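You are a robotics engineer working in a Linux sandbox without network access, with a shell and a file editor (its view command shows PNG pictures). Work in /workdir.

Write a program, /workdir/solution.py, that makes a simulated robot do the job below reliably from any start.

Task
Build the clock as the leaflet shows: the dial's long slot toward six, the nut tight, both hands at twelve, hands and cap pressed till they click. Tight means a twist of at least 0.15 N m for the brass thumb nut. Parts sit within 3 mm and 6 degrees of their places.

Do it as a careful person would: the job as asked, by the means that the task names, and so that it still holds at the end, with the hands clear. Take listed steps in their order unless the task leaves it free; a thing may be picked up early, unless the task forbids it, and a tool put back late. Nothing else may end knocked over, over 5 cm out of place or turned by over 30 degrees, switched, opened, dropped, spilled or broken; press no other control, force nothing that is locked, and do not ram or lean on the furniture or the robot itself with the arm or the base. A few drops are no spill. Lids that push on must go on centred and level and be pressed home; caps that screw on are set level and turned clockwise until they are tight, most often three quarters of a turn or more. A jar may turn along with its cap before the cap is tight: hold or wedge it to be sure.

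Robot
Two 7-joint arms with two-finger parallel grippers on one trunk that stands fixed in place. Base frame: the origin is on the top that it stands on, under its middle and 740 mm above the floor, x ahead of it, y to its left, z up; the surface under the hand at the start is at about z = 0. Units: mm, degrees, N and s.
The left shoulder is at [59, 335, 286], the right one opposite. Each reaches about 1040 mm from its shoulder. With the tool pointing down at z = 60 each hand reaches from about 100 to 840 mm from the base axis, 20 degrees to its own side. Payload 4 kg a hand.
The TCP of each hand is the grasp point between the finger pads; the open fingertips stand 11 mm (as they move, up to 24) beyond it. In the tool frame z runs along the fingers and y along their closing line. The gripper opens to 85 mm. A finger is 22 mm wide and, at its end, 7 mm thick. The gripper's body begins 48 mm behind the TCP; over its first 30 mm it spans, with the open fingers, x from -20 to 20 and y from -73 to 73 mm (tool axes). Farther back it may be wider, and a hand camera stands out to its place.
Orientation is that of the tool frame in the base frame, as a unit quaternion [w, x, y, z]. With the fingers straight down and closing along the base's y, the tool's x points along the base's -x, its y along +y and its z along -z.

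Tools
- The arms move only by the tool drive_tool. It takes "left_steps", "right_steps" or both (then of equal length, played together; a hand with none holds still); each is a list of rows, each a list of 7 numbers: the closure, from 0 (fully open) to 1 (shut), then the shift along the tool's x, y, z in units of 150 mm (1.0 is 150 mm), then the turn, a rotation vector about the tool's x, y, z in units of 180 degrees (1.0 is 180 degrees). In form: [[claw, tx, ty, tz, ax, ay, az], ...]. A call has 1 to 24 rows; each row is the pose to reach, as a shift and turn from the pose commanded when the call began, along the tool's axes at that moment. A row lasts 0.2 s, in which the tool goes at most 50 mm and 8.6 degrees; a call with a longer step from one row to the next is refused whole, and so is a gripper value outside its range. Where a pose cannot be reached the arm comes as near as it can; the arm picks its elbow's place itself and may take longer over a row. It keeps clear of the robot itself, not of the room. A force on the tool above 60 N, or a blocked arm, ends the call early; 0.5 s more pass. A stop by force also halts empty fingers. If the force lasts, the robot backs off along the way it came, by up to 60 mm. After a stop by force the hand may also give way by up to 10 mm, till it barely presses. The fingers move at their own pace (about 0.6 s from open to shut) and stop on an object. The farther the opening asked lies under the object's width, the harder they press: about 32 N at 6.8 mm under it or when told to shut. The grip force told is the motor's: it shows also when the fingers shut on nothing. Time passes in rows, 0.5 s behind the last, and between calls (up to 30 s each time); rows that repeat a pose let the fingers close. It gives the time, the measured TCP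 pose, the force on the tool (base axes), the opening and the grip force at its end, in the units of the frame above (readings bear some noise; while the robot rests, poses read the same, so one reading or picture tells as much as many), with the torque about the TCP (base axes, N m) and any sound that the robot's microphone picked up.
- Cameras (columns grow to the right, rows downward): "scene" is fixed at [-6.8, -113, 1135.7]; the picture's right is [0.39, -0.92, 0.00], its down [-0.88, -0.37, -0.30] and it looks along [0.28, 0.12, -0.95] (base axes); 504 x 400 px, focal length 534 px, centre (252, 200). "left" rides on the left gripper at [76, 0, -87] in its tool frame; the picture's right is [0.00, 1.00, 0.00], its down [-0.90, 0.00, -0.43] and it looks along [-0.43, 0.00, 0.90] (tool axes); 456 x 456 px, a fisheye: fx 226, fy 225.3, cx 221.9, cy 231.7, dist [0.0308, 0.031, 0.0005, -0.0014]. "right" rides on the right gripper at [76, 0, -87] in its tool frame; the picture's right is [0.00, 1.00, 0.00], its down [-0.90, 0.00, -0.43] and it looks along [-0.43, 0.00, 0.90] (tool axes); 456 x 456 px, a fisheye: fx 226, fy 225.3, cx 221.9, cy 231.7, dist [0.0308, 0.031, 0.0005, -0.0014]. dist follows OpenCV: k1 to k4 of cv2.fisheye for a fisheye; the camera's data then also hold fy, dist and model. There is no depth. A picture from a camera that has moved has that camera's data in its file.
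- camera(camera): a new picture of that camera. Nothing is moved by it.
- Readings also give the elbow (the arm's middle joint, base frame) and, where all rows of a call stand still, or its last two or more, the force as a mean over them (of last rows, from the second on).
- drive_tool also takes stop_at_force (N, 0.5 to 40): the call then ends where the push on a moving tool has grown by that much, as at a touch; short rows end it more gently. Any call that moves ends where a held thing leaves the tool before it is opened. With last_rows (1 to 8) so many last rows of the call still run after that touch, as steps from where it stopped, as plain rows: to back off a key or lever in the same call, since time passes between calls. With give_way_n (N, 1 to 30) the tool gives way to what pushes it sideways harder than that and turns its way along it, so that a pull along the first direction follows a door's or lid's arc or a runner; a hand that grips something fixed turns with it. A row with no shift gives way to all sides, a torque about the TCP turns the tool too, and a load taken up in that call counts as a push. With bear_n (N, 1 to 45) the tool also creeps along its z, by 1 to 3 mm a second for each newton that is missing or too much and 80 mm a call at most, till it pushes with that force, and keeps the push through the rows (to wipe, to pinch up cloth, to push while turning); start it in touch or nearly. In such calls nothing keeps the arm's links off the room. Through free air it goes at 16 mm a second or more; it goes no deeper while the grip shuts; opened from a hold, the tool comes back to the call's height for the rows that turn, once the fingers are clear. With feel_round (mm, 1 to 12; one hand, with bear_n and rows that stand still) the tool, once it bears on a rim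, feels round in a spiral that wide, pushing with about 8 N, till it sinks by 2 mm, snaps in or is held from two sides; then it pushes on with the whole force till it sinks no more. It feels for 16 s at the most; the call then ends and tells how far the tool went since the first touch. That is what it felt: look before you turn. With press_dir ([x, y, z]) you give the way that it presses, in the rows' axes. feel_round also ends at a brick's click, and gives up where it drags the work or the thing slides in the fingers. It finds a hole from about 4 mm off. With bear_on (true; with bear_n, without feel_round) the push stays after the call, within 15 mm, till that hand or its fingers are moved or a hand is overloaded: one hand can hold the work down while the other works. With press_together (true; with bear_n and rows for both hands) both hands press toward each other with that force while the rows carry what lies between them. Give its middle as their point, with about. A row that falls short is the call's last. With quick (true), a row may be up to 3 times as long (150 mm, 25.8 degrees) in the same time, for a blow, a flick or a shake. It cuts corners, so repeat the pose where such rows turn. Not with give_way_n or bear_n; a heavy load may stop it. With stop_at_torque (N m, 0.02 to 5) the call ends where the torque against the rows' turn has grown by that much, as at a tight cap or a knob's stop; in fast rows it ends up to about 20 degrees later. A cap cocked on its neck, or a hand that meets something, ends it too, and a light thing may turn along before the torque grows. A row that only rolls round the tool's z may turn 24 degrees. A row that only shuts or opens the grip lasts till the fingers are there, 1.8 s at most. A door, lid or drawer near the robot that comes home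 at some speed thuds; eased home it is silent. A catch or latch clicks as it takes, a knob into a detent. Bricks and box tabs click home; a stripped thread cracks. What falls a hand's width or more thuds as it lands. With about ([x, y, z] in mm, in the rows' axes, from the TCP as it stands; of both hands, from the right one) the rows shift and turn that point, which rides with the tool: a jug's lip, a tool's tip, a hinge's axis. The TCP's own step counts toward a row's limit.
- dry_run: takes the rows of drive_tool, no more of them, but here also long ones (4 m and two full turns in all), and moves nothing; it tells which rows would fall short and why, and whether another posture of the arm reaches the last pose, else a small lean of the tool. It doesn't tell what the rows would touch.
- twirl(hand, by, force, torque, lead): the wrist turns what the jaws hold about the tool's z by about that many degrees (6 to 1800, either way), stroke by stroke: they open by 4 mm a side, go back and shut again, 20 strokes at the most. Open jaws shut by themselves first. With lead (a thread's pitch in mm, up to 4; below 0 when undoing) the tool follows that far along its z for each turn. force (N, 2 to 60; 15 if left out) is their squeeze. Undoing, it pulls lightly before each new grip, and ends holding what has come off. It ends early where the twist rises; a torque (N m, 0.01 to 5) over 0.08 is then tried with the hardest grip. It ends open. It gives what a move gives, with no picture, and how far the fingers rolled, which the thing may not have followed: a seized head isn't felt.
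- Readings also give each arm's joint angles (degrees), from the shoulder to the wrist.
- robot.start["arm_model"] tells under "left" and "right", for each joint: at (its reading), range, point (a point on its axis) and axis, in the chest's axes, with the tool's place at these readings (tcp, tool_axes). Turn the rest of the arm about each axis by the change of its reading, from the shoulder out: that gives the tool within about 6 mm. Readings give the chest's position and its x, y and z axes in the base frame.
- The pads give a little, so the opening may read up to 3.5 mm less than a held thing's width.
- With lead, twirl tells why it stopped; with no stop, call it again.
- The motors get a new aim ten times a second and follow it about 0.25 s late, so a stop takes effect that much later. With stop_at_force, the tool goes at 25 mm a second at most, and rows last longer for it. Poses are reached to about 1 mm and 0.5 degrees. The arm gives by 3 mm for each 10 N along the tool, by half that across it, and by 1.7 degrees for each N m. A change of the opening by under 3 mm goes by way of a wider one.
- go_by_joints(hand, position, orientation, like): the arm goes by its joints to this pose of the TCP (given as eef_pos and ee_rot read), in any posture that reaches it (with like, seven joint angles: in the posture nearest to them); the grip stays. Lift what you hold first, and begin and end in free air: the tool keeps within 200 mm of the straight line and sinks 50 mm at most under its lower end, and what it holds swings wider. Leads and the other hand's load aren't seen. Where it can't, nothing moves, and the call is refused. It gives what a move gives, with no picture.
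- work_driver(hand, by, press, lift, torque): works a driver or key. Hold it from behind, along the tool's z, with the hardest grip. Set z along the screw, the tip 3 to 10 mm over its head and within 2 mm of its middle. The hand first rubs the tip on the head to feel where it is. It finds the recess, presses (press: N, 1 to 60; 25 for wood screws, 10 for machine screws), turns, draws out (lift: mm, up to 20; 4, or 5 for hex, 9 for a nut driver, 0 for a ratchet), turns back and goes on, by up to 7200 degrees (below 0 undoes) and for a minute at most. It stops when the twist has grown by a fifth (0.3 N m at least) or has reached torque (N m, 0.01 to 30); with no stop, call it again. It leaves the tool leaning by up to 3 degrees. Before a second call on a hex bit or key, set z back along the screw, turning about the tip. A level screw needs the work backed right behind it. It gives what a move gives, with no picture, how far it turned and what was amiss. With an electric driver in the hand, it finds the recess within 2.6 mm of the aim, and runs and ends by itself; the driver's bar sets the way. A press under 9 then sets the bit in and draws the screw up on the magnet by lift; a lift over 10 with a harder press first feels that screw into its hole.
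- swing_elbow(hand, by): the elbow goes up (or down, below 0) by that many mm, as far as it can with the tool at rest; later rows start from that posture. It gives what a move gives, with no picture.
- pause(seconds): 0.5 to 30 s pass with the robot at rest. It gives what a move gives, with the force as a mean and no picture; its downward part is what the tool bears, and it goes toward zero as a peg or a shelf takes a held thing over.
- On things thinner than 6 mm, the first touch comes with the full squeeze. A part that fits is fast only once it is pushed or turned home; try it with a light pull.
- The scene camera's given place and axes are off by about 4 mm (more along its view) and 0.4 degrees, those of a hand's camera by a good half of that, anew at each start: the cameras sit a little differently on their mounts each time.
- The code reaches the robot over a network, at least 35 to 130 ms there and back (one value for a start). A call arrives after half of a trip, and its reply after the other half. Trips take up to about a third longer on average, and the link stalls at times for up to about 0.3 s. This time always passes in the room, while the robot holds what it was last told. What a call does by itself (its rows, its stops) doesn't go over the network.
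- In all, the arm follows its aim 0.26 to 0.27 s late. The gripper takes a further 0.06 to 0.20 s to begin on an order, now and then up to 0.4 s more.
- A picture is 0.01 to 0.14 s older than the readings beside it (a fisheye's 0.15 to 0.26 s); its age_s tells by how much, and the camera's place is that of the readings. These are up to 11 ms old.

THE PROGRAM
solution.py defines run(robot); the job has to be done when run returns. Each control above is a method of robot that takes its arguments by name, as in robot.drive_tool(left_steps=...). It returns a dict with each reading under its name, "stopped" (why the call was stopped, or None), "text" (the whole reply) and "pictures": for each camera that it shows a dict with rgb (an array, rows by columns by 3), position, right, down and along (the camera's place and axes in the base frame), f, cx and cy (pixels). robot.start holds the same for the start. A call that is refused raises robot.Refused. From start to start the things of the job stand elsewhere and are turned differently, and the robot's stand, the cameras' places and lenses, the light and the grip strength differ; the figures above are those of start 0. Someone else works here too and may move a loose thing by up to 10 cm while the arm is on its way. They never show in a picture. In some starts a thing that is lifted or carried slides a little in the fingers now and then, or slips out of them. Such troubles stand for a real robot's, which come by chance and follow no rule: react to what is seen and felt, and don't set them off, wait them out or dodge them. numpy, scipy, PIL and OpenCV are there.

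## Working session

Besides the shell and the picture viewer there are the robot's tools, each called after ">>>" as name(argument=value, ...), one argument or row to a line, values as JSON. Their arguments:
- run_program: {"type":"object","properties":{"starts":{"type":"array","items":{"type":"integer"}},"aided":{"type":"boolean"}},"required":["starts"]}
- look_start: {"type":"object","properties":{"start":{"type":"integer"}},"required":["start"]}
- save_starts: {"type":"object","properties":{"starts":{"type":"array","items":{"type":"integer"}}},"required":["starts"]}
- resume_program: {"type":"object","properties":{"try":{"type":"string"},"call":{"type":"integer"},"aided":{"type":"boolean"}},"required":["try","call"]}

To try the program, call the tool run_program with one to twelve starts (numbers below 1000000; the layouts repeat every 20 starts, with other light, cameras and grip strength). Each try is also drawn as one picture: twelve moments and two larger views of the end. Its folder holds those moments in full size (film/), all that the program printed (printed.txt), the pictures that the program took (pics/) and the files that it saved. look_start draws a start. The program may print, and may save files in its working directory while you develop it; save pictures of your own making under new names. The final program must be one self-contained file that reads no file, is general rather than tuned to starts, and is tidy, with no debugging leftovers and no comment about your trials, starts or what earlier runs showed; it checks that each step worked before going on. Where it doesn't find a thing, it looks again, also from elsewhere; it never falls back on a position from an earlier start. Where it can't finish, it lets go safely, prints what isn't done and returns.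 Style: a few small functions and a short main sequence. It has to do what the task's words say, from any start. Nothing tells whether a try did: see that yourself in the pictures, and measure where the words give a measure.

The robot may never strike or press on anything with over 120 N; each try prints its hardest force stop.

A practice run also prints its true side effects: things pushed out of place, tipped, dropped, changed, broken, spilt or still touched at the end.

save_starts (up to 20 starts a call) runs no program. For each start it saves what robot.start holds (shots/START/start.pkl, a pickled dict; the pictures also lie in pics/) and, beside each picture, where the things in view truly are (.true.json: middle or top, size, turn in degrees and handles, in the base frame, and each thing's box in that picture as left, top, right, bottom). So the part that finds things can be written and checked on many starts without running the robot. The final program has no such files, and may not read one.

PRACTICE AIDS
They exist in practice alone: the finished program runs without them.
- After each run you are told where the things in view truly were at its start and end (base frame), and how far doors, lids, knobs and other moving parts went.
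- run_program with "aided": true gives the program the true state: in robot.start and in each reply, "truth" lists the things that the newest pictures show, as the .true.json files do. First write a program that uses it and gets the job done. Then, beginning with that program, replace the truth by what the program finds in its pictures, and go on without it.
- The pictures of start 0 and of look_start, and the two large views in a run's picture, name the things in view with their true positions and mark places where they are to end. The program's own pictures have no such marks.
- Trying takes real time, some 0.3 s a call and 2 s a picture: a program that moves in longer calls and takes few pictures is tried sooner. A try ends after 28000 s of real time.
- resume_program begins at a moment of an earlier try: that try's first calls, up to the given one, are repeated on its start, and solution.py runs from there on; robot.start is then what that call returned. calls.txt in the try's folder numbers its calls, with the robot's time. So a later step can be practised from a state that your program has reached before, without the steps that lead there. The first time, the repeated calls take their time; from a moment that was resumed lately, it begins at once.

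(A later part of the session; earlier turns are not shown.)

>>> run_program(
  starts=[20,22,26,28,35,37,21,24],
)

```text
start 20: the program ran to its end; ended at 1158 s after 599 calls; force stops 0; side effects: none; picture: runs/033_start20/film.png
truly, at the start (base frame, mm): oak clock back middle [266.0, -74.0, 33.0], turned -98.0 degrees; orange glass bead middle [374.0, 393.0, 10.0], turned -69.0 degrees; green glass bead middle [416.0, 334.0, 10.0], turned 152.0 degrees; green glass bead middle [120.0, 146.0, 10.0], turned 112.0 degrees; blue glass bead middle [445.0, 139.0, 19.0], turned -90.0 degrees; green glass bead middle [209.0, 229.0, 10.0], turned 162.0 degrees; green glass bead middle [486.0, 57.0, 10.0], turned 160.0 degrees; blue glass bead middle [387.0, 271.0, 19.0], turned -90.0 degrees; green glass bead middle [208.0, 138.0, 10.0], turned 48.0 degrees; green glass bead middle [307.0, 329.0, 10.0], turned -13.0 degrees; blue glass bead middle [193.0, 288.0, 10.0], turned 42.0 degrees; green glass bead middle [247.0, 332.0, 10.0], turned 88.0 degrees; green glass bead middle [288.0, 391.0, 10.0], turned 4.0 degrees; sand dollar dial middle [413.0, -395.0, 38.0], turned -90.0 degrees; brass thumb nut middle [429.0, -253.0, 17.0], turned 113.0 degrees; short hour hand middle [363.0, -539.0, 3.0], turned 39.0 degrees
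truly, at the end (base frame, mm): oak clock back middle [265.0, -76.0, 33.0], turned -98.0 degrees; orange glass bead middle [352.0, -89.0, 25.0], turned -167.0 degrees; green glass bead middle [332.0, -136.0, 25.0], turned 24.0 degrees; green glass bead middle [290.0, -168.0, 25.0], turned 179.0 degrees; blue glass bead middle [155.0, -60.0, 25.0], turned -159.0 degrees; green glass bead middle [175.0, -13.0, 25.0], turned 124.0 degrees; green glass bead middle [215.0, 19.0, 25.0], turned -134.0 degrees; blue glass bead middle [239.0, -173.0, 25.0], turned -173.0 degrees; green glass bead middle [192.0, -153.0, 25.0], turned 146.0 degrees; green glass bead middle [161.0, -112.0, 25.0], turned 100.0 degrees; blue glass bead middle [267.0, 25.0, 25.0], turned 19.0 degrees; green glass bead middle [346.0, -37.0, 25.0], turned 94.0 degrees; green glass bead middle [315.0, 4.0, 25.0], turned -125.0 degrees; sand dollar dial middle [252.0, -75.0, 36.0], turned -99.0 degrees; brass thumb nut middle [253.0, -75.0, 42.0], turned 140.0 degrees; short hour hand middle [274.0, -78.0, 51.0], turned -98.0 degrees
The clock is built. [cpu 75]

start 22: the program ran to its end; ended at 1395 s after 746 calls; force stops 0; side effects: none; picture: runs/033_start22/film.png
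truly, at the start (base frame, mm): oak clock back middle [281.0, -96.0, 33.0], turned 95.0 degrees; orange glass bead middle [117.0, 194.0, 10.0], turned 146.0 degrees; green glass bead middle [313.0, 79.0, 10.0], turned 105.0 degrees; green glass bead middle [240.0, 331.0, 10.0], turned 58.0 degrees; blue glass bead middle [187.0, 78.0, 9.0], turned 173.0 degrees; green glass bead middle [406.0, 87.0, 10.0], turned -146.0 degrees; green glass bead middle [167.0, 146.0, 10.0], turned -88.0 degrees; blue glass bead middle [395.0, 371.0, 10.0], turned 89.0 degrees; green glass bead middle [368.0, 333.0, 10.0], turned -171.0 degrees; green glass bead middle [198.0, 329.0, 10.0], turned -37.0 degrees; blue glass bead middle [324.0, 350.0, 10.0], turned 169.0 degrees; green glass bead middle [165.0, 283.0, 10.0], turned 154.0 degrees; green glass bead middle [365.0, 68.0, 10.0], turned -3.0 degrees; sand dollar dial middle [363.0, -395.0, 38.0], turned -90.0 degrees; brass thumb nut middle [301.0, -296.0, 17.0], turned -28.0 degrees; short hour hand middle [239.0, -445.0, 15.0], turned 93.0 degrees
truly, at the end (base frame, mm): oak clock back middle [282.0, -92.0, 33.0], turned 95.0 degrees; orange glass bead middle [194.0, -101.0, 25.0], turned -165.0 degrees; green glass bead middle [385.0, -133.0, 25.0], turned 20.0 degrees; green glass bead middle [376.0, -34.0, 25.0], turned -75.0 degrees; blue glass bead middle [304.0, -191.0, 25.0], turned 112.0 degrees; green glass bead middle [353.0, -173.0, 25.0], turned 129.0 degrees; green glass bead middle [337.0, 0.0, 25.0], turned -176.0 degrees; blue glass bead middle [394.0, -82.0, 25.0], turned -71.0 degrees; green glass bead middle [213.0, -148.0, 25.0], turned 59.0 degrees; green glass bead middle [236.0, -9.0, 25.0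], turned -166.0 degrees; blue glass bead middle [285.0, 8.0, 25.0], turned -111.0 degrees; green glass bead middle [204.0, -49.0, 25.0], turned 98.0 degrees; green glass bead middle [252.0, -182.0, 25.0], turned -74.0 degrees; sand dollar dial middle [294.0, -91.0, 36.0], turned 94.0 degrees; brass thumb nut middle [295.0, -91.0, 42.0], turned -80.0 degrees; short hour hand middle [274.0, -93.0, 51.0], turned 95.0 degrees
Trouble: the right hand cannot get there. [cpu 48]
The clock is built. [cpu 101]

start 26: the program ran to its end; ended at 1927 s after 1022 calls; force stops 0; side effects: shirt basket grey was pushed out of place; picture: runs/033_start26/film.png
truly, at the start (base frame, mm): oak clock back middle [264.0, -130.0, 33.0], turned -90.0 degrees; orange glass bead middle [97.0, 171.0, 10.0], turned 165.0 degrees; green glass bead middle [347.0, 292.0, 10.0], turned 4.0 degrees; green glass bead middle [88.0, 222.0, 10.0], turned -158.0 degrees; blue glass bead middle [310.0, 25.0, 10.0], turned 37.0 degrees; green glass bead middle [76.0, 52.0, 10.0], turned -1.0 degrees; green glass bead middle [82.0, 102.0, 10.0], turned 142.0 degrees; blue glass bead middle [125.0, 126.0, 10.0], turned -165.0 degrees; green glass bead middle [170.0, 298.0, 10.0], turned 177.0 degrees; green glass bead middle [172.0, 222.0, 19.0], turned 104.0 degrees; blue glass bead middle [93.0, -144.0, 10.0], turned 79.0 degrees; green glass bead middle [-27.0, 224.0, 10.0], turned -145.0 degrees; green glass bead middle [396.0, 152.0, 10.0], turned -177.0 degrees; sand dollar dial middle [313.0, -445.0, 38.0], turned -90.0 degrees; brass thumb nut middle [369.0, -288.0, 11.0], turned 69.0 degrees; short hour hand middle [134.0, -567.0, 3.0], turned -139.0 degrees
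truly, at the end (base frame, mm): oak clock back middle [263.0, -131.0, 33.0], turned -90.0 degrees; orange glass bead middle [350.0, -131.0, 25.0], turned 109.0 degrees; green glass bead middle [301.0, -45.0, 25.0], turned 48.0 degrees; green glass bead middle [201.0, -218.0, 25.0], turned -98.0 degrees; blue glass bead middle [250.0, -232.0, 25.0], turned -68.0 degrees; green glass bead middle [201.0, -45.0, 25.0], turned 29.0 degrees; green glass bead middle [338.0, -181.0, 25.0], turned -53.0 degrees; blue glass bead middle [150.0, -132.0, 25.0], turned -150.0 degrees; green glass bead middle [164.0, -81.0, 25.0], turned -152.0 degrees; green glass bead middle [164.0, -182.0, 25.0], turned 164.0 degrees; blue glass bead middle [251.0, -31.0, 25.0], turned -162.0 degrees; green glass bead middle [301.0, -218.0, 25.0], turned 62.0 degrees; green glass bead middle [338.0, -82.0, 25.0], turned -147.0 degrees; sand dollar dial middle [250.0, -132.0, 36.0], turned -91.0 degrees; brass thumb nut middle [250.0, -131.0, 42.0], turned 72.0 degrees; short hour hand middle [271.0, -132.0, 51.0], turned -90.0 degrees
Trouble: the nut is not in the fingers. [cpu 25]
Trouble: the left hand cannot get there. [cpu 43]
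Trouble: the right hand cannot get there. [cpu 52]
Trouble: the cap does not go over its shaft. [cpu 104]
Trouble: the cap is not on the shaft. [cpu 112]
The clock is built. [cpu 116]

start 28: the program ran to its end; ended at 1525 s after 724 calls; force stops 0; side effects: none; picture: runs/033_start28/film.png
truly, at the start (base frame, mm): oak clock back middle [261.0, -144.0, 33.0], turned -93.0 degrees; orange glass bead middle [239.0, 284.0, 9.0], turned 172.0 degrees; green glass bead middle [289.0, 283.0, 10.0], turned -111.0 degrees; green glass bead middle [270.0, 20.0, 9.0], turned -166.0 degrees; blue glass bead middle [406.0, 249.0, 9.0], turned 72.0 degrees; green glass bead middle [129.0, 226.0, 10.0], turned -9.0 degrees; green glass bead middle [-17.0, 175.0, 10.0], turned -58.0 degrees; blue glass bead middle [202.0, 21.0, 9.0], turned 170.0 degrees; green glass bead middle [275.0, 331.0, 10.0], turned 162.0 degrees; green glass bead middle [79.0, 72.0, 10.0], turned 172.0 degrees; blue glass bead middle [178.0, 337.0, 10.0], turned 9.0 degrees; green glass bead middle [155.0, 289.0, 10.0], turned 178.0 degrees; green glass bead middle [106.0, 17.0, 10.0], turned 3.0 degrees; sand dollar dial middle [313.0, -445.0, 38.0], turned -90.0 degrees; brass thumb nut middle [307.0, -353.0, 17.0], turned -4.0 degrees; short hour hand middle [196.0, -580.0, 3.0], turned -61.0 degrees
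truly, at the end (base frame, mm): oak clock back middle [258.0, -143.0, 33.0], turned -93.0 degrees; orange glass bead middle [347.0, -147.0, 25.0], turned 125.0 degrees; green glass bead middle [289.0, 283.0, 10.0], turned -111.0 degrees; green glass bead middle [270.0, 20.0, 9.0], turned -166.0 degrees; blue glass bead middle [406.0, 249.0, 9.0], turned 72.0 degrees; green glass bead middle [-17.0, 175.0, 10.0], turned -58.0 degrees; blue glass bead middle [146.0, -136.0, 25.0], turned -80.0 degrees; green glass bead middle [275.0, 331.0, 10.0], turned 162.0 degrees; green glass bead middle [79.0, 72.0, 10.0], turned 172.0 degrees; blue glass bead middle [240.0, -242.0, 25.0], turned 1.0 degrees; green glass bead middle [155.0, 289.0, 10.0], turned 178.0 degrees; green glass bead middle [106.0, 17.0, 10.0], turned 3.0 degrees; sand dollar dial middle [246.0, -143.0, 36.0], turned -94.0 degrees; brass thumb nut middle [246.0, -142.0, 42.0], turned -151.0 degrees; short hour hand middle [196.0, -580.0, 3.0], turned -61.0 degrees; long minute hand middle [188.0, -386.0, 15.0], turned -172.0 degrees
Trouble: the nut cannot be grasped where it lies. [cpu 23]
Trouble: the right hand cannot get there. [cpu 44]
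Trouble: the blue bead cannot be grasped where it lies. [cpu 61]
Trouble: the blue bead cannot be grasped where it lies. [cpu 69]
Trouble: the blue bead cannot be grasped where it lies. [cpu 77]
Trouble: the blue bead cannot be grasped where it lies. [cpu 85]
Trouble: the blue bead cannot be grasped where it lies. [cpu 93]
Trouble: the blue bead cannot be grasped where it lies. [cpu 99]
Trouble: the blue bead cannot be grasped where it lies. [cpu 107]
Not done: the blue bead at 9, the green bead at 1, the green bead at 2, the green bead at 4, the green bead at 5, the green bead at 7, the green bead at 8, the green bead at 10, the green bead at 11, the hour hand, the minute hand, the cap. [cpu 107]

start 35: the program ran to its end; ended at 1005 s after 483 calls; force stops 0; side effects: none; picture: runs/033_start35/film.png
truly, at the start (base frame, mm): oak clock back middle [364.0, -230.0, 33.0], turned -90.0 degrees; orange glass bead middle [513.0, -41.0, 9.0], turned 64.0 degrees; green glass bead middle [445.0, 227.0, 10.0], turned -81.0 degrees; green glass bead middle [254.0, -74.0, 10.0], turned -102.0 degrees; blue glass bead middle [190.0, 54.0, 10.0], turned -18.0 degrees; green glass bead middle [303.0, 236.0, 10.0], turned 166.0 degrees; green glass bead middle [412.0, -72.0, 10.0], turned 140.0 degrees; blue glass bead middle [463.0, -73.0, 10.0], turned 72.0 degrees; green glass bead middle [52.0, 93.0, 10.0], turned 59.0 degrees; green glass bead middle [490.0, 20.0, 10.0], turned -148.0 degrees; blue glass bead middle [212.0, 197.0, 10.0], turned -13.0 degrees; green glass bead middle [352.0, 165.0, 10.0], turned -31.0 degrees; green glass bead middle [139.0, -259.0, 10.0], turned 82.0 degrees; sand dollar dial middle [413.0, -545.0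, 38.0], turned -90.0 degrees; brass thumb nut middle [400.0, -389.0, 12.0], turned -172.0 degrees; short hour hand middle [293.0, -656.0, 10.0], turned -178.0 degrees
truly, at the end (base frame, mm): oak clock back middle [364.0, -231.0, 33.0], turned -90.0 degrees; orange glass bead middle [513.0, -41.0, 9.0], turned 64.0 degrees; green glass bead middle [445.0, 227.0, 10.0], turned -81.0 degrees; green glass bead middle [254.0, -74.0, 10.0], turned -102.0 degrees; blue glass bead middle [190.0, 54.0, 10.0], turned -18.0 degrees; green glass bead middle [303.0, 236.0, 10.0], turned 166.0 degrees; green glass bead middle [412.0, -72.0, 10.0], turned 140.0 degrees; blue glass bead middle [463.0, -73.0, 10.0], turned 72.0 degrees; green glass bead middle [52.0, 93.0, 10.0], turned 59.0 degrees; green glass bead middle [490.0, 20.0, 10.0], turned -148.0 degrees; blue glass bead middle [212.0, 197.0, 10.0], turned -13.0 degrees; green glass bead middle [352.0, 165.0, 10.0], turned -31.0 degrees; green glass bead middle [139.0, -259.0, 10.0], turned 82.0 degrees; sand dollar dial middle [352.0, -231.0, 36.0], turned -89.0 degrees; brass thumb nut middle [352.0, -231.0, 42.0], turned 79.0 degrees; short hour hand middle [293.0, -656.0, 10.0], turned -178.0 degrees
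Trouble: the orange bead cannot be grasped where it lies. [cpu 34]
Trouble: the orange bead cannot be grasped where it lies. [cpu 39]
Trouble: the orange bead cannot be grasped where it lies. [cpu 47]
Trouble: the orange bead cannot be grasped where it lies. [cpu 54]
Trouble: the orange bead cannot be grasped where it lies. [cpu 62]
Trouble: the orange bead cannot be grasped where it lies. [cpu 69]
Trouble: the orange bead cannot be grasped where it lies. [cpu 76]
Not done: the orange bead at 12, the blue bead at 3, the blue bead at 6, the blue bead at 9, the green bead at 1, the green bead at 2, the green bead at 4, the green bead at 5, the green bead at 7, the green bead at 8, the green bead at 10, the green bead at 11, the hour hand, the minute hand, the cap. [cpu 76]

start 37: the program ran to its end; ended at 1623 s after 811 calls; force stops 0; side effects: none; picture: runs/033_start37/film.png
truly, at the start (base frame, mm): oak clock back middle [360.0, -146.0, 33.0], turned 86.0 degrees; orange glass bead middle [193.0, 198.0, 10.0], turned 161.0 degrees; green glass bead middle [437.0, 22.0, 10.0], turned 179.0 degrees; green glass bead middle [300.0, 360.0, 10.0], turned -148.0 degrees; blue glass bead middle [445.0, 89.0, 19.0], turned -90.0 degrees; green glass bead middle [227.0, 24.0, 9.0], turned -26.0 degrees; green glass bead middle [246.0, 353.0, 10.0], turned -173.0 degrees; blue glass bead middle [431.0, 285.0, 10.0], turned 77.0 degrees; green glass bead middle [229.0, 209.0, 10.0], turned -12.0 degrees; green glass bead middle [311.0, 290.0, 10.0], turned -57.0 degrees; blue glass bead middle [79.0, 216.0, 10.0], turned -139.0 degrees; green glass bead middle [188.0, 147.0, 10.0], turned -158.0 degrees; green glass bead middle [187.0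, 8.0, 10.0], turned -81.0 degrees; sand dollar dial middle [413.0, -445.0, 38.0], turned -90.0 degrees; brass thumb nut middle [453.0, -354.0, 17.0], turned -155.0 degrees; short hour hand middle [207.0, -539.0, 3.0], turned -92.0 degrees
truly, at the end (base frame, mm): oak clock back middle [360.0, -145.0, 33.0], turned 86.0 degrees; orange glass bead middle [272.0, -138.0, 25.0], turned 110.0 degrees; green glass bead middle [328.0, -56.0, 25.0], turned 69.0 degrees; green glass bead middle [427.0, -63.0, 25.0], turned -122.0 degrees; blue glass bead middle [472.0, -153.0, 25.0], turned 131.0 degrees; green glass bead middle [316.0, -229.0, 25.0], turned -178.0 degrees; green glass bead middle [416.0, -235.0, 25.0], turned 63.0 degrees; blue glass bead middle [380.0, -45.0, 25.0], turned -75.0 degrees; green glass bead middle [283.0, -190.0, 25.0], turned 12.0 degrees; green glass bead middle [456.0, -202.0, 25.0], turned 45.0 degrees; blue glass bead middle [366.0, -246.0, 25.0], turned -39.0 degrees; green glass bead middle [289.0, -89.0, 25.0], turned 62.0 degrees; green glass bead middle [462.0, -101.0, 25.0], turned -40.0 degrees; sand dollar dial middle [373.0, -145.0, 36.0], turned 86.0 degrees; brass thumb nut middle [372.0, -145.0, 42.0], turned -140.0 degrees; short hour hand middle [351.0, -144.0, 51.0], turned 87.0 degrees
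Trouble: the minute hand cannot be grasped where it lies. [cpu 86]
Trouble: the minute hand cannot be grasped where it lies. [cpu 103]
Trouble: the minute hand cannot be grasped where it lies. [cpu 115]
Trouble: the minute hand cannot be grasped where it lies. [cpu 131]
Trouble: the minute hand cannot be grasped where it lies. [cpu 144]
Trouble: the minute hand cannot be grasped where it lies. [cpu 158]
Trouble: the minute hand cannot be grasped where it lies. [cpu 174]
Not done: the minute hand, the cap. [cpu 174]

start 21: the program ran to its end; ended at 1381 s after 703 calls; force stops 0; side effects: none; picture: runs/033_start21/film.png
truly, at the start (base frame, mm): oak clock back middle [364.0, -130.0, 33.0], turned -90.0 degrees; orange glass bead middle [281.0, 268.0, 10.0], turned -90.0 degrees; green glass bead middle [386.0, 330.0, 10.0], turned -101.0 degrees; green glass bead middle [502.0, 50.0, 10.0], turned 97.0 degrees; blue glass bead middle [290.0, 22.0, 10.0], turned 100.0 degrees; green glass bead middle [445.0, 299.0, 10.0], turned -24.0 degrees; green glass bead middle [487.0, 228.0, 10.0], turned -174.0 degrees; blue glass bead middle [493.0, 127.0, 10.0], turned 166.0 degrees; green glass bead middle [189.0, 117.0, 10.0], turned -33.0 degrees; green glass bead middle [398.0, 23.0, 10.0], turned 55.0 degrees; blue glass bead middle [332.0, 310.0, 10.0], turned -69.0 degrees; green glass bead middle [228.0, 144.0, 10.0], turned -100.0 degrees; green glass bead middle [260.0, 349.0, 10.0], turned 73.0 degrees; sand dollar dial middle [395.0, -438.0, 38.0], turned -92.0 degrees; brass thumb nut middle [368.0, -314.0, 17.0], turned -153.0 degrees; short hour hand middle [229.0, -595.0, 3.0], turned -55.0 degrees
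truly, at the end (base frame, mm): oak clock back middle [363.0, -125.0, 33.0], turned -90.0 degrees; orange glass bead middle [450.0, -125.0, 25.0], turned -14.0 degrees; green glass bead middle [264.0, -74.0, 25.0], turned 109.0 degrees; green glass bead middle [301.0, -38.0, 25.0], turned -156.0 degrees; blue glass bead middle [350.0, -225.0, 25.0], turned 25.0 degrees; green glass bead middle [264.0, -175.0, 25.0], turned 23.0 degrees; green glass bead middle [436.0, -75.0, 25.0], turned -143.0 degrees; blue glass bead middle [351.0, -24.0, 25.0], turned -119.0 degrees; green glass bead middle [399.0, -211.0, 25.0], turned -123.0 degrees; green glass bead middle [436.0, -175.0, 25.0], turned -5.0 degrees; blue glass bead middle [251.0, -125.0, 25.0], turned 82.0 degrees; green glass bead middle [399.0, -38.0, 25.0], turned 138.0 degrees; green glass bead middle [300.0, -211.0, 25.0], turned -15.0 degrees; sand dollar dial middle [350.0, -125.0, 36.0], turned -90.0 degrees; brass thumb nut middle [350.0, -125.0, 42.0], turned -122.0 degrees; short hour hand middle [371.0, -125.0, 51.0], turned -89.0 degrees
Trouble: the green bead is not in the fingers. [cpu 34]
Trouble: the fingers met something beside the green bead. [cpu 45]
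The clock is built. [cpu 105]

start 24: the program ran to its end; ended at 1384 s after 735 calls; force stops 0; side effects: none; picture: runs/033_start24/film.png
truly, at the start (base frame, mm): oak clock back middle [314.0, -80.0, 33.0], turned -90.0 degrees; orange glass bead middle [138.0, 174.0, 10.0], turned 95.0 degrees; green glass bead middle [182.0, 75.0, 10.0], turned 146.0 degrees; green glass bead middle [95.0, -120.0, 10.0], turned 4.0 degrees; blue glass bead middle [169.0, 180.0, 9.0], turned 97.0 degrees; green glass bead middle [358.0, 74.0, 10.0], turned -65.0 degrees; green glass bead middle [137.0, 301.0, 10.0], turned 138.0 degrees; blue glass bead middle [359.0, 382.0, 10.0], turned -68.0 degrees; green glass bead middle [240.0, 331.0, 10.0], turned -124.0 degrees; green glass bead middle [299.0, 330.0, 10.0], turned -84.0 degrees; blue glass bead middle [144.0, 246.0, 10.0], turned 47.0 degrees; green glass bead middle [427.0, 73.0, 10.0], turned 118.0 degrees; green glass bead middle [115.0, 91.0, 10.0], turned 14.0 degrees; sand dollar dial middle [370.0, -376.0, 38.0], turned -90.0 degrees; brass thumb nut middle [323.0, -263.0, 17.0], turned -112.0 degrees; short hour hand middle [194.0, -511.0, 3.0], turned 99.0 degrees
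truly, at the end (base frame, mm): oak clock back middle [246.0, -84.0, 33.0], turned -91.0 degrees; orange glass bead middle [333.0, -85.0, 25.0], turned 79.0 degrees; green glass bead middle [146.0, -133.0, 25.0], turned 114.0 degrees; green glass bead middle [321.0, -35.0, 25.0], turned 33.0 degrees; blue glass bead middle [235.0, 16.0, 25.0], turned 153.0 degrees; green glass bead middle [182.0, -169.0, 25.0], turned -128.0 degrees; green glass bead middle [319.0, -135.0, 25.0], turned -42.0 degrees; blue glass bead middle [231.0, -184.0, 25.0], turned 171.0 degrees; green glass bead middle [184.0, 3.0, 25.0], turned 100.0 degrees; green glass bead middle [284.0, 2.0, 25.0], turned 51.0 degrees; blue glass bead middle [133.0, -82.0, 25.0], turned 106.0 degrees; green glass bead middle [283.0, -171.0, 25.0], turned 87.0 degrees; green glass bead middle [147.0, -32.0, 25.0], turned -166.0 degrees; sand dollar dial middle [234.0, -84.0, 36.0], turned -91.0 degrees; brass thumb nut middle [233.0, -84.0, 42.0], turned -173.0 degrees; short hour hand middle [254.0, -84.0, 51.0], turned -91.0 degrees
The clock is built. [cpu 90]
```

```bash
cd /workdir && du -sh runs/033* && for s in 20 22 26 28 35 37 21 24; do cp -r runs/033_start$s data/; done; cat runs/033_start20/log.txt | cut -c1-200
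```

```text
32M	runs/033_start20
40M	runs/033_start21
38M	runs/033_start22
35M	runs/033_start24
49M	runs/033_start26
53M	runs/033_start28
44M	runs/033_start35
52M	runs/033_start37
   spot (array([ 416., -398.,   36.]), np.float64(0.0)) 2.5
   cal right [-0.28, -1.96, 1.41, -0.41, 0.09, 0.01] [253.7 -73.9] -8.3 0.9 0.54
   cal left [-0.99, -2.48, -2.12, -0.49, 0.36, 0.03] [253.9 -72.2] -8.1 0.92 0.51
== done finding the parts 76.6
   spot (array([ 413., -395.,   36.]), np.float64(0.0)) 1.71
   dial [ 413.3 -395.7   35.8] 0.3 0.2 0.86
   cradle [array([95., 15.]), array([275.,  15.])] 40.0
   squeeze 8.88960278772008
   squeeze 9.669854434709773
   squeeze 9.42877397352756
   squeeze 9.724080034977332
   squeeze 7.014266790215952
   held dial [-0.4  0.3 -0.3] [-0.1 -0.4 38.9] 0.51
   back [253.8 -72.3] -8.4 0.7
   lower [0. 0.] -0.9 (array([-2.6,  2.4]), array([-2.9,  4.7,  0. ])) (array([-0.2, -2.2]), array([ 2.7, -5.1, -0.5]))
   spot (array([254.4, -71.5,  36. ]), np.float64(0.0)) 1.66
   dial [254.7 -71.2  33.8] 36.8 0.3 0.84
   back [254.3 -71.5] -8.2 0.93
== done the dial on the shaft 169.8
   spot (array([254.3, -71.5,  36. ]), np.float64(0.0)) 1.45
   dial [254.4 -70.9  33.8] 37.0 0.4 0.81
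   back [254.2 -71.1] -8.2 0.83
     ~ drive_tool None stopped in row 14 (left hand): the force on the tool changed by as muc
   spin -46.2 -0.41899027153578317 [-0.3  0.8  3.7]
   spun [-1.9  0.3  4.1] [0.1 0.1 0.1]
   spot (array([254.2, -71.1,  36. ]), np.float64(0.0)) 1.6
   dial [254.  -72.2  33.9] -9.0 0.3 0.75
   back [255.1 -72. ] -8.2 0.75
== done the long slot toward six 197.0
   saw nut right [ 430. -249.   10.] (array([ 429. , -253.8,   11.4]), np.float64(0.0)) [(0.0, 0.88, 0.8)]
   pick right lean 0.0 yaw -75.0 cost 0.0
   width 23.7 23.2
   back [253.9 -72.4] -8.4 0.78
   held nut [ 0.2 -1.3 -0. ] [-0. -0.  0.] 0.83
     ~ drive_tool None stopped in row 15 (right hand): the force on the tool changed by as mu
   lower [0. 0.] 0.6 (array([ 0.2, -0.6]), array([ 0.4, -0.4,  0.2]))
   twirl [253.7 -73.5  70.6] [ 0.   0.1 -0. ] None
   back [253.1 -73.9] -8.1 0.89
   on shaft nut [ 0.4 -0.3 44.7] -0.0 0.79 0.72
== done the nut on the thread 268.8
   back [253.6 -73.8] -8.3 0.82
   on shaft nut [-0.  -0.2 45. ] -0.0 0.89 0.73
   twirl [253.1 -73.4  69.6] [-0. -0.  0.] None
   twirl [252.7 -73.9  69.2] [-0.  0.  0.] None
   twirl [253.1 -73.5  67.9] [ 0. -0.  0.] None
   twirl [253.2 -74.1  67. ] [0. 0. 0.] None
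   twirl [253.1 -74.3  65.3] [ 0. -0.  0.] None
     ~ twirl None the twist at the wrist rose to the torque asked for
   twirl [253.1 -74.4  65.2] [ 0. -0. -0.] the twist at the wrist rose to the torque asked for
   back [252.8 -75.8] -8.3 0.74
   on shaft nut [ 0.4  0.2 37.1] -0.0 0.94 0.52
   spot (array([252.8, -75.8,  36. ]), np.float64(0.0)) 1.6
   dial [251.6 -75.   33.5] -9.4 0.4 0.67
   back [252.5 -75. ] -8.3 0.73
== done the nut tight 469.0
   saw orange bead left [374. 394.  10.] (array([374. , 392.4,  -0.4]), np.float64(0.0)) [(0.0, 0.94, 0.84)]
   pick left lean 0.0 yaw 90.0 cost 0.0
   width 17.6 17.6
   back [253.1 -75.5] -8.0 0.8
   held orange bead [-0.2  0.1 -0. ] [0. 0. 0.] 1.0
   lower [0. 0.] -0.4 (array([-0.4, -0.3]), array([-0.3,  0. , -0.7]))
   back [252.6 -74.4] -8.1 0.58
   socket 0 [ 0. -1.] 0.72
== done the orange bead at 12 510.8
   saw blue bead left [387. 267.  10.] (array([386.7, 270.7,   9.1]), np.float64(0.0)) [(0.0, 0.48, 0.81), (174.0, 0.54, 0.8), (15.0, 0.61, 0.79), (14.0, 0.57, 0.78)]
   pick left lean 0.0 yaw 15.0 cost 0.0
   width 17.5 17.6
   back [252.9 -74.2] -8.0 0.93
   held blue bead [-0.5  0.5  0. ] [-0.  0.  0.] 0.94
   lower [0. 0.] -0.8 (array([-0.1,  0. ]), array([-0.3, -0.4,  0.2]))
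   back [252.5 -74.8] -8.1 0.91
   socket 3 [ 1. -1.] 0.71
== done the blue bead at 3 544.4
   saw blue bead left [452. 139.  10.] (array([444.3, 138.5,   8.9]), np.float64(0.0)) [(0.0, 0.51, 0.79), (169.0, 0.65, 0.77), (26.0, 0.82, 0.74), (61.0, 0.65, 0.73)]
   pick left lean 0.0 yaw 15.0 cost 0.0
   width 17.8 17.6
   back [253.8 -73.7] -7.9 0.57
   held blue bead [0.2 0.6 0. ] [ 0. -0.  0.] 0.84
     ~ drive_tool None stopped in row 7 (left hand): the force on the tool changed by as much
   lower [0. 0.] 7.1 (array([-0. ,  0.1]), array([-1.1,  0. ,  0.7]))
     ~ drive_tool None stopped in row 5 (left hand): the force on the tool changed by as much
   lower [1.2 0. ] 8.1 (array([ 1.3, -0.5]), array([-0.5,  0.3,  1. ]))
     ~ drive_tool None stopped in row 7 (left hand): the force on the tool changed by as much
   lower [0.6 1. ] 7.9 (array([1. , 0.4]), array([-0.4,  0.1,  1.4]))
   lower [-0.6  1. ] 1.4 (array([-0.5,  1.6]), array([-0.4,  0.6,  1.2]))
   back [253.7 -73.8] -8.0 0.66
   socket 6 [ 1. -1.] 0.8
== done the blue bead at 6 585.5
   saw blue bead left [193. 288.  10.] (array([193.1, 287.6,  -0.5]), np.float64(0.0)) [(0.0, 1.0, 0.83)]
   pick right lean 0.0 yaw 120.0 cost 0.0
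   width 17.6 17.6
   back [252.8 -74.9] -8.3 0.85
   held blue bead [ 0.4 -0.  -0. ] [-0.  0.  0.] 0.97
   lower [0. 0.] 0.4 (array([-0.2,  0.1]), array([-0.1,  0.3,  0. ]))
   back [253.2 -75.7] -8.3 0.87
   socket 9 [-1.  1.] 0.7
== done the blue bead at 9 629.0
   saw green bead left [417. 334.  10.] (array([417.3, 333.8,   0.2]), np.float64(0.0)) [(0.0, 0.96, 0.74)]
   pick left lean 0.0 yaw 90.0 cost 0.0
   width 17.6 17.6
   back [252.7 -74.2] -8.1 0.9
   held green bead [1.5 0.6 0. ] [ 0. -0.  0.] 0.84
     ~ drive_tool None stopped in row 8 (left hand): the force on the tool changed by as much
   lower [0. 0.] 5.0 (array([-0.5, -0.3]), array([-0.5,  0. ,  1.1]))
     ~ drive_tool None stopped in row 6 (left hand): the force on the tool changed by as much
   lower [1.2 0. ] 5.0 (array([0.6, 0.4]), array([-0.4,  0.4,  0.8]))
   lower [0.6 1. ] -0.9 (array([0.6, 0.7]), array([-0.3,  0.3, -0.7]))
   back [251.7 -74.2] -8.2 0.55
   socket 1 [2. 0.] 0.79
== done the green bead at 1 670.2
   saw green bead right [123. 148.  10.] (array([120.2, 145.6,   0.9]), np.float64(0.0)) [(0.0, 0.92, 0.77)]
   pick right lean 0.0 yaw -135.0 cost 2.2
   width 18.0 17.6
   back [252.7 -76.3] -8.3 0.76
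   held green bead [-1.  -0.5  0. ] [-0. -0. -0.] 0.82
   lower [0. 0.] -0.1 (array([-0.4, -0.1]), array([-0.4, -0.6, -0.9]))
   back [252.5 -75.8] -8.3 0.5
   socket 2 [-1. -1.] 0.7
== done the green bead at 2 710.5
   saw green bead right [209. 137.  10.] (array([208.3, 137.2,   0.4]), np.float64(0.0)) [(0.0, 0.9, 0.77)]
   pick left lean 12.0 yaw 135.0 cost 3.8
   width 18.1 17.6
   back [252.9 -73.1] -7.9 0.69
   held green bead [-0.7 -0.3  0.3] [ 0. -0.  0.] 0.73
   lower [0. 0.] -0.3 (array([-0.2, -0.7]), array([ 0.1,  0. , -0.3]))
   back [253.1 -72.9] -8.0 0.61
   socket 4 [1. 1.] 0.71
== done the green bead at 4 755.3
   saw green bead left [306. 329.  10.] (array([305.7, 328.6,   0.9]), np.float64(0.0)) [(0.0, 0.64, 0.69), (10.0, 0.55, 0.66), (177.0, 0.61, 0.65), (84.0, 0.63, 0.62)]
   pick right lean 12.0 yaw 105.0 cost 4.8
   width 17.8 17.6
   back [253.5 -75.3] -8.3 0.86
   held green bead [-0.6  0.8  0.3] [ 0.  0. -0.] 0.61
   lower [0. 0.] 0.4 (array([ 0.2, -0.5]), array([0.1, 0.1, 0.5]))
   back [253.9 -75. ] -8.4 0.58
   socket 5 [ 0. -1.] 0.62
== done the green bead at 5 802.0
   saw green bead left [209. 229.  10.] (array([208.2, 228.6,  -0.2]), np.float64(0.0)) [(0.0, 0.78, 0.78), (17.0, 0.63, 0.78), (176.0, 0.85, 0.78), (79.0, 0.53, 0.7)]
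   pick right lean 0.0 yaw 180.0 cost 0.0
   width 17.5 17.6
   back [253.3 -75.5] -8.3 0.85
   held green bead [ 0.9  0.1 -0. ] [-0.  0. -0.] 1.0
   lower [0. 0.] -0.8 (array([ 0.3, -0.1]), array([0.1, 0.3, 0.2]))
   back [253.3 -75.6] -8.1 0.76
   socket 7 [0. 0.] 0.73
== done the green bead at 7 853.5
   saw green bead right [487.  57.  10.] (array([486.5,  56.1,   0.8]), np.float64(0.0)) [(0.0, 0.9, 0.67)]
   pick right lean 0.0 yaw 0.0 cost 1.4
   width 17.5 17.6
   back [253.  -76.3] -8.2 0.71
   held green bead [ 1.8 -1.3 -0. ] [-0. -0.  0.] 0.62
   lower [0. 0.] 0.5 (array([-0.2, -0. ]), array([2. , 0. , 0.1]))
   back [252.8 -76.8] -8.2 0.6
   socket 8 [0. 2.] 0.7
== done the green bead at 8 894.2
   saw green bead left [288. 390.  10.] (array([288.4, 390. ,  -0.1]), np.float64(0.0)) [(0.0, 0.96, 0.69)]
   pick left lean 12.0 yaw 15.0 cost 3.8
   width 17.7 17.6
   back [252.8 -74.4] -7.9 0.59
   held green bead [ 0.2 -0.3 -0.2] [-0.  0.  0.] 0.91
   lower [0. 0.] -0.1 (array([ 0.2, -0.2]), array([-0.7, -0.4,  0. ]))
   back [253.6 -73. ] -7.5 0.66
   socket 10 [-1. -1.] 0.76
== done the green bead at 10 928.4
   saw green bead left [247. 331.  10.] (array([247.3, 331.7,   1. ]), np.float64(0.0)) [(0.0, 0.91, 0.71)]
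REFUSED 1 it found no way there; nothing moved [-45.  10.   4. 103.  -1.  68. 109.] [ 74.  65.   0.   6.  -0. 109.  16.]
REFUSED 3 it found no way there; nothing moved [-45.  10.   4. 103.  -1.  68. 109.] [ 74.  65.   0.   6.  -0. 109.  16.]
   pick right lean 0.0 yaw 0.0 cost 2.7
   width 17.9 17.6
   back [253.  -75.9] -8.2 0.71
   held green bead [-0.3 -1.7  0. ] [-0.  0.  0.] 0.91
   lower [0. 0.] 0.1 (array([-0.4,  0. ]), array([ 0.6, -1. , -0.1]))
   back [252.2 -75.7] -8.2 0.64
   socket 11 [2. 0.] 0.75
== done the green bead at 11 975.8
   saw hour hand right [ 366. -532.   10.] (array([ 376.5, -556.9,   -1.5]), np.float64(0.0)) [(0.0, 0.98, 0.8)]
   pick right lean 0.0 yaw -49.0 cost 0.0
   width 16.0 16.0
   back [253.  -75.4] -8.2 0.86
   held hour hand [1.3 0.6 0. ] [0.  0.  1.3] 0.93
   lower [0. 0.] -0.1 (array([-0.4,  0.2]), array([ 0.5, -1.1, -0.1]))
    press 8.0 [ 0.  -1.1  0.8]
    press 7.5 [-0.8 -0.2 -0.9]
    press 6.8 [-0.5 -0.3  2. ]
     ~ drive_tool snap None
    press 5.8 [ 0.6 -2.9  1.5]
   back [252.  -74.5] -7.8 0.57
   on shaft hour hand [ 0.9 -0.6 46.2] -0.6 0.77 0.62
== done the hour hand 1039.1
   saw minute hand right [ 326. -271.   10.] (array([ 303.5, -285.4,   12.7]), np.float64(0.0)) [(0.0, 0.98, 0.87)]
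   pick left lean 0.0 yaw -146.0 cost 0.0
   width 16.0 16.0
   back [253.4 -74.2] -8.0 0.88
   held minute hand [ 0.6 -0.7 -0. ] [-0.   0.  -0.5] 0.91
   lower [0. 0.] 0.1 (array([-0.2, -0.1]), array([-0.3,  1.5,  0.2]))
    press 13.4 [-0.2  0.3  0.5]
    press 13.2 [ 0.2 -0.4  1.2]
    press 12.1 [1.2 0.1 0.2]
    press 11.0 [-1.8  0.6  0.2]
    press 10.9 [-2.3  2.4  0.2]
    press 10.2 [-1.4  1.6  1.4]
    press 9.3 [-2.3 -0.1  0.4]
    press 8.4 [-1.7  0.   0.9]
    press 8.1 [-1.3  0.6  0.4]
    press 8.1 [-1.   0.4  0.2]
    press 7.3 [0.9 0.2 0.6]
    press 7.1 [-0.1  0.9  2.2]
     ~ drive_tool snap None
    press 6.3 [-1.   2.1  3.2]
   back [253.1 -73.9] -7.9 0.73
   on shaft minute hand [ 0.2 -0.1 54.9] 0.2 0.93 0.75
== done the minute hand 1105.5
   saw cap right [ 344. -326.   10.] (array([ 344.6, -321.8,   11.3]), np.float64(0.0)) [(0.0, 0.97, 0.87)]
   pick right lean 0.0 yaw 15.0 cost 0.0
   width 13.9 13.8
   back [252.9 -76. ] -8.2 0.85
   held cap [ 0.1  0.  -0. ] [-0.  0.  0.] 1.0
   lower [0. 0.] -0.3 (array([0.4, 0.6]), array([0.5, 0.3, 1.3]))
    press 7.5 [ 0.7 -0.3  1.9]
    press 7.5 [ 0.5 -0.2  2. ]
    press 7.4 [-0.7 -0.6  5.5]
    press 7.4 [-0.5  0.2  6. ]
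    press 7.3 [-1.   0.   7.4]
    press 7.3 [-1.7 -0.8  7.2]
     ~ drive_tool snap None
    press 6.3 [-0.7 -0.4  9. ]
   back [253.5 -75. ] -8.2 0.71
   on shaft cap [ 0.4 -0.1 60.6] 0.0 0.78 0.63
== done the cap 1151.3
The clock is built.
```

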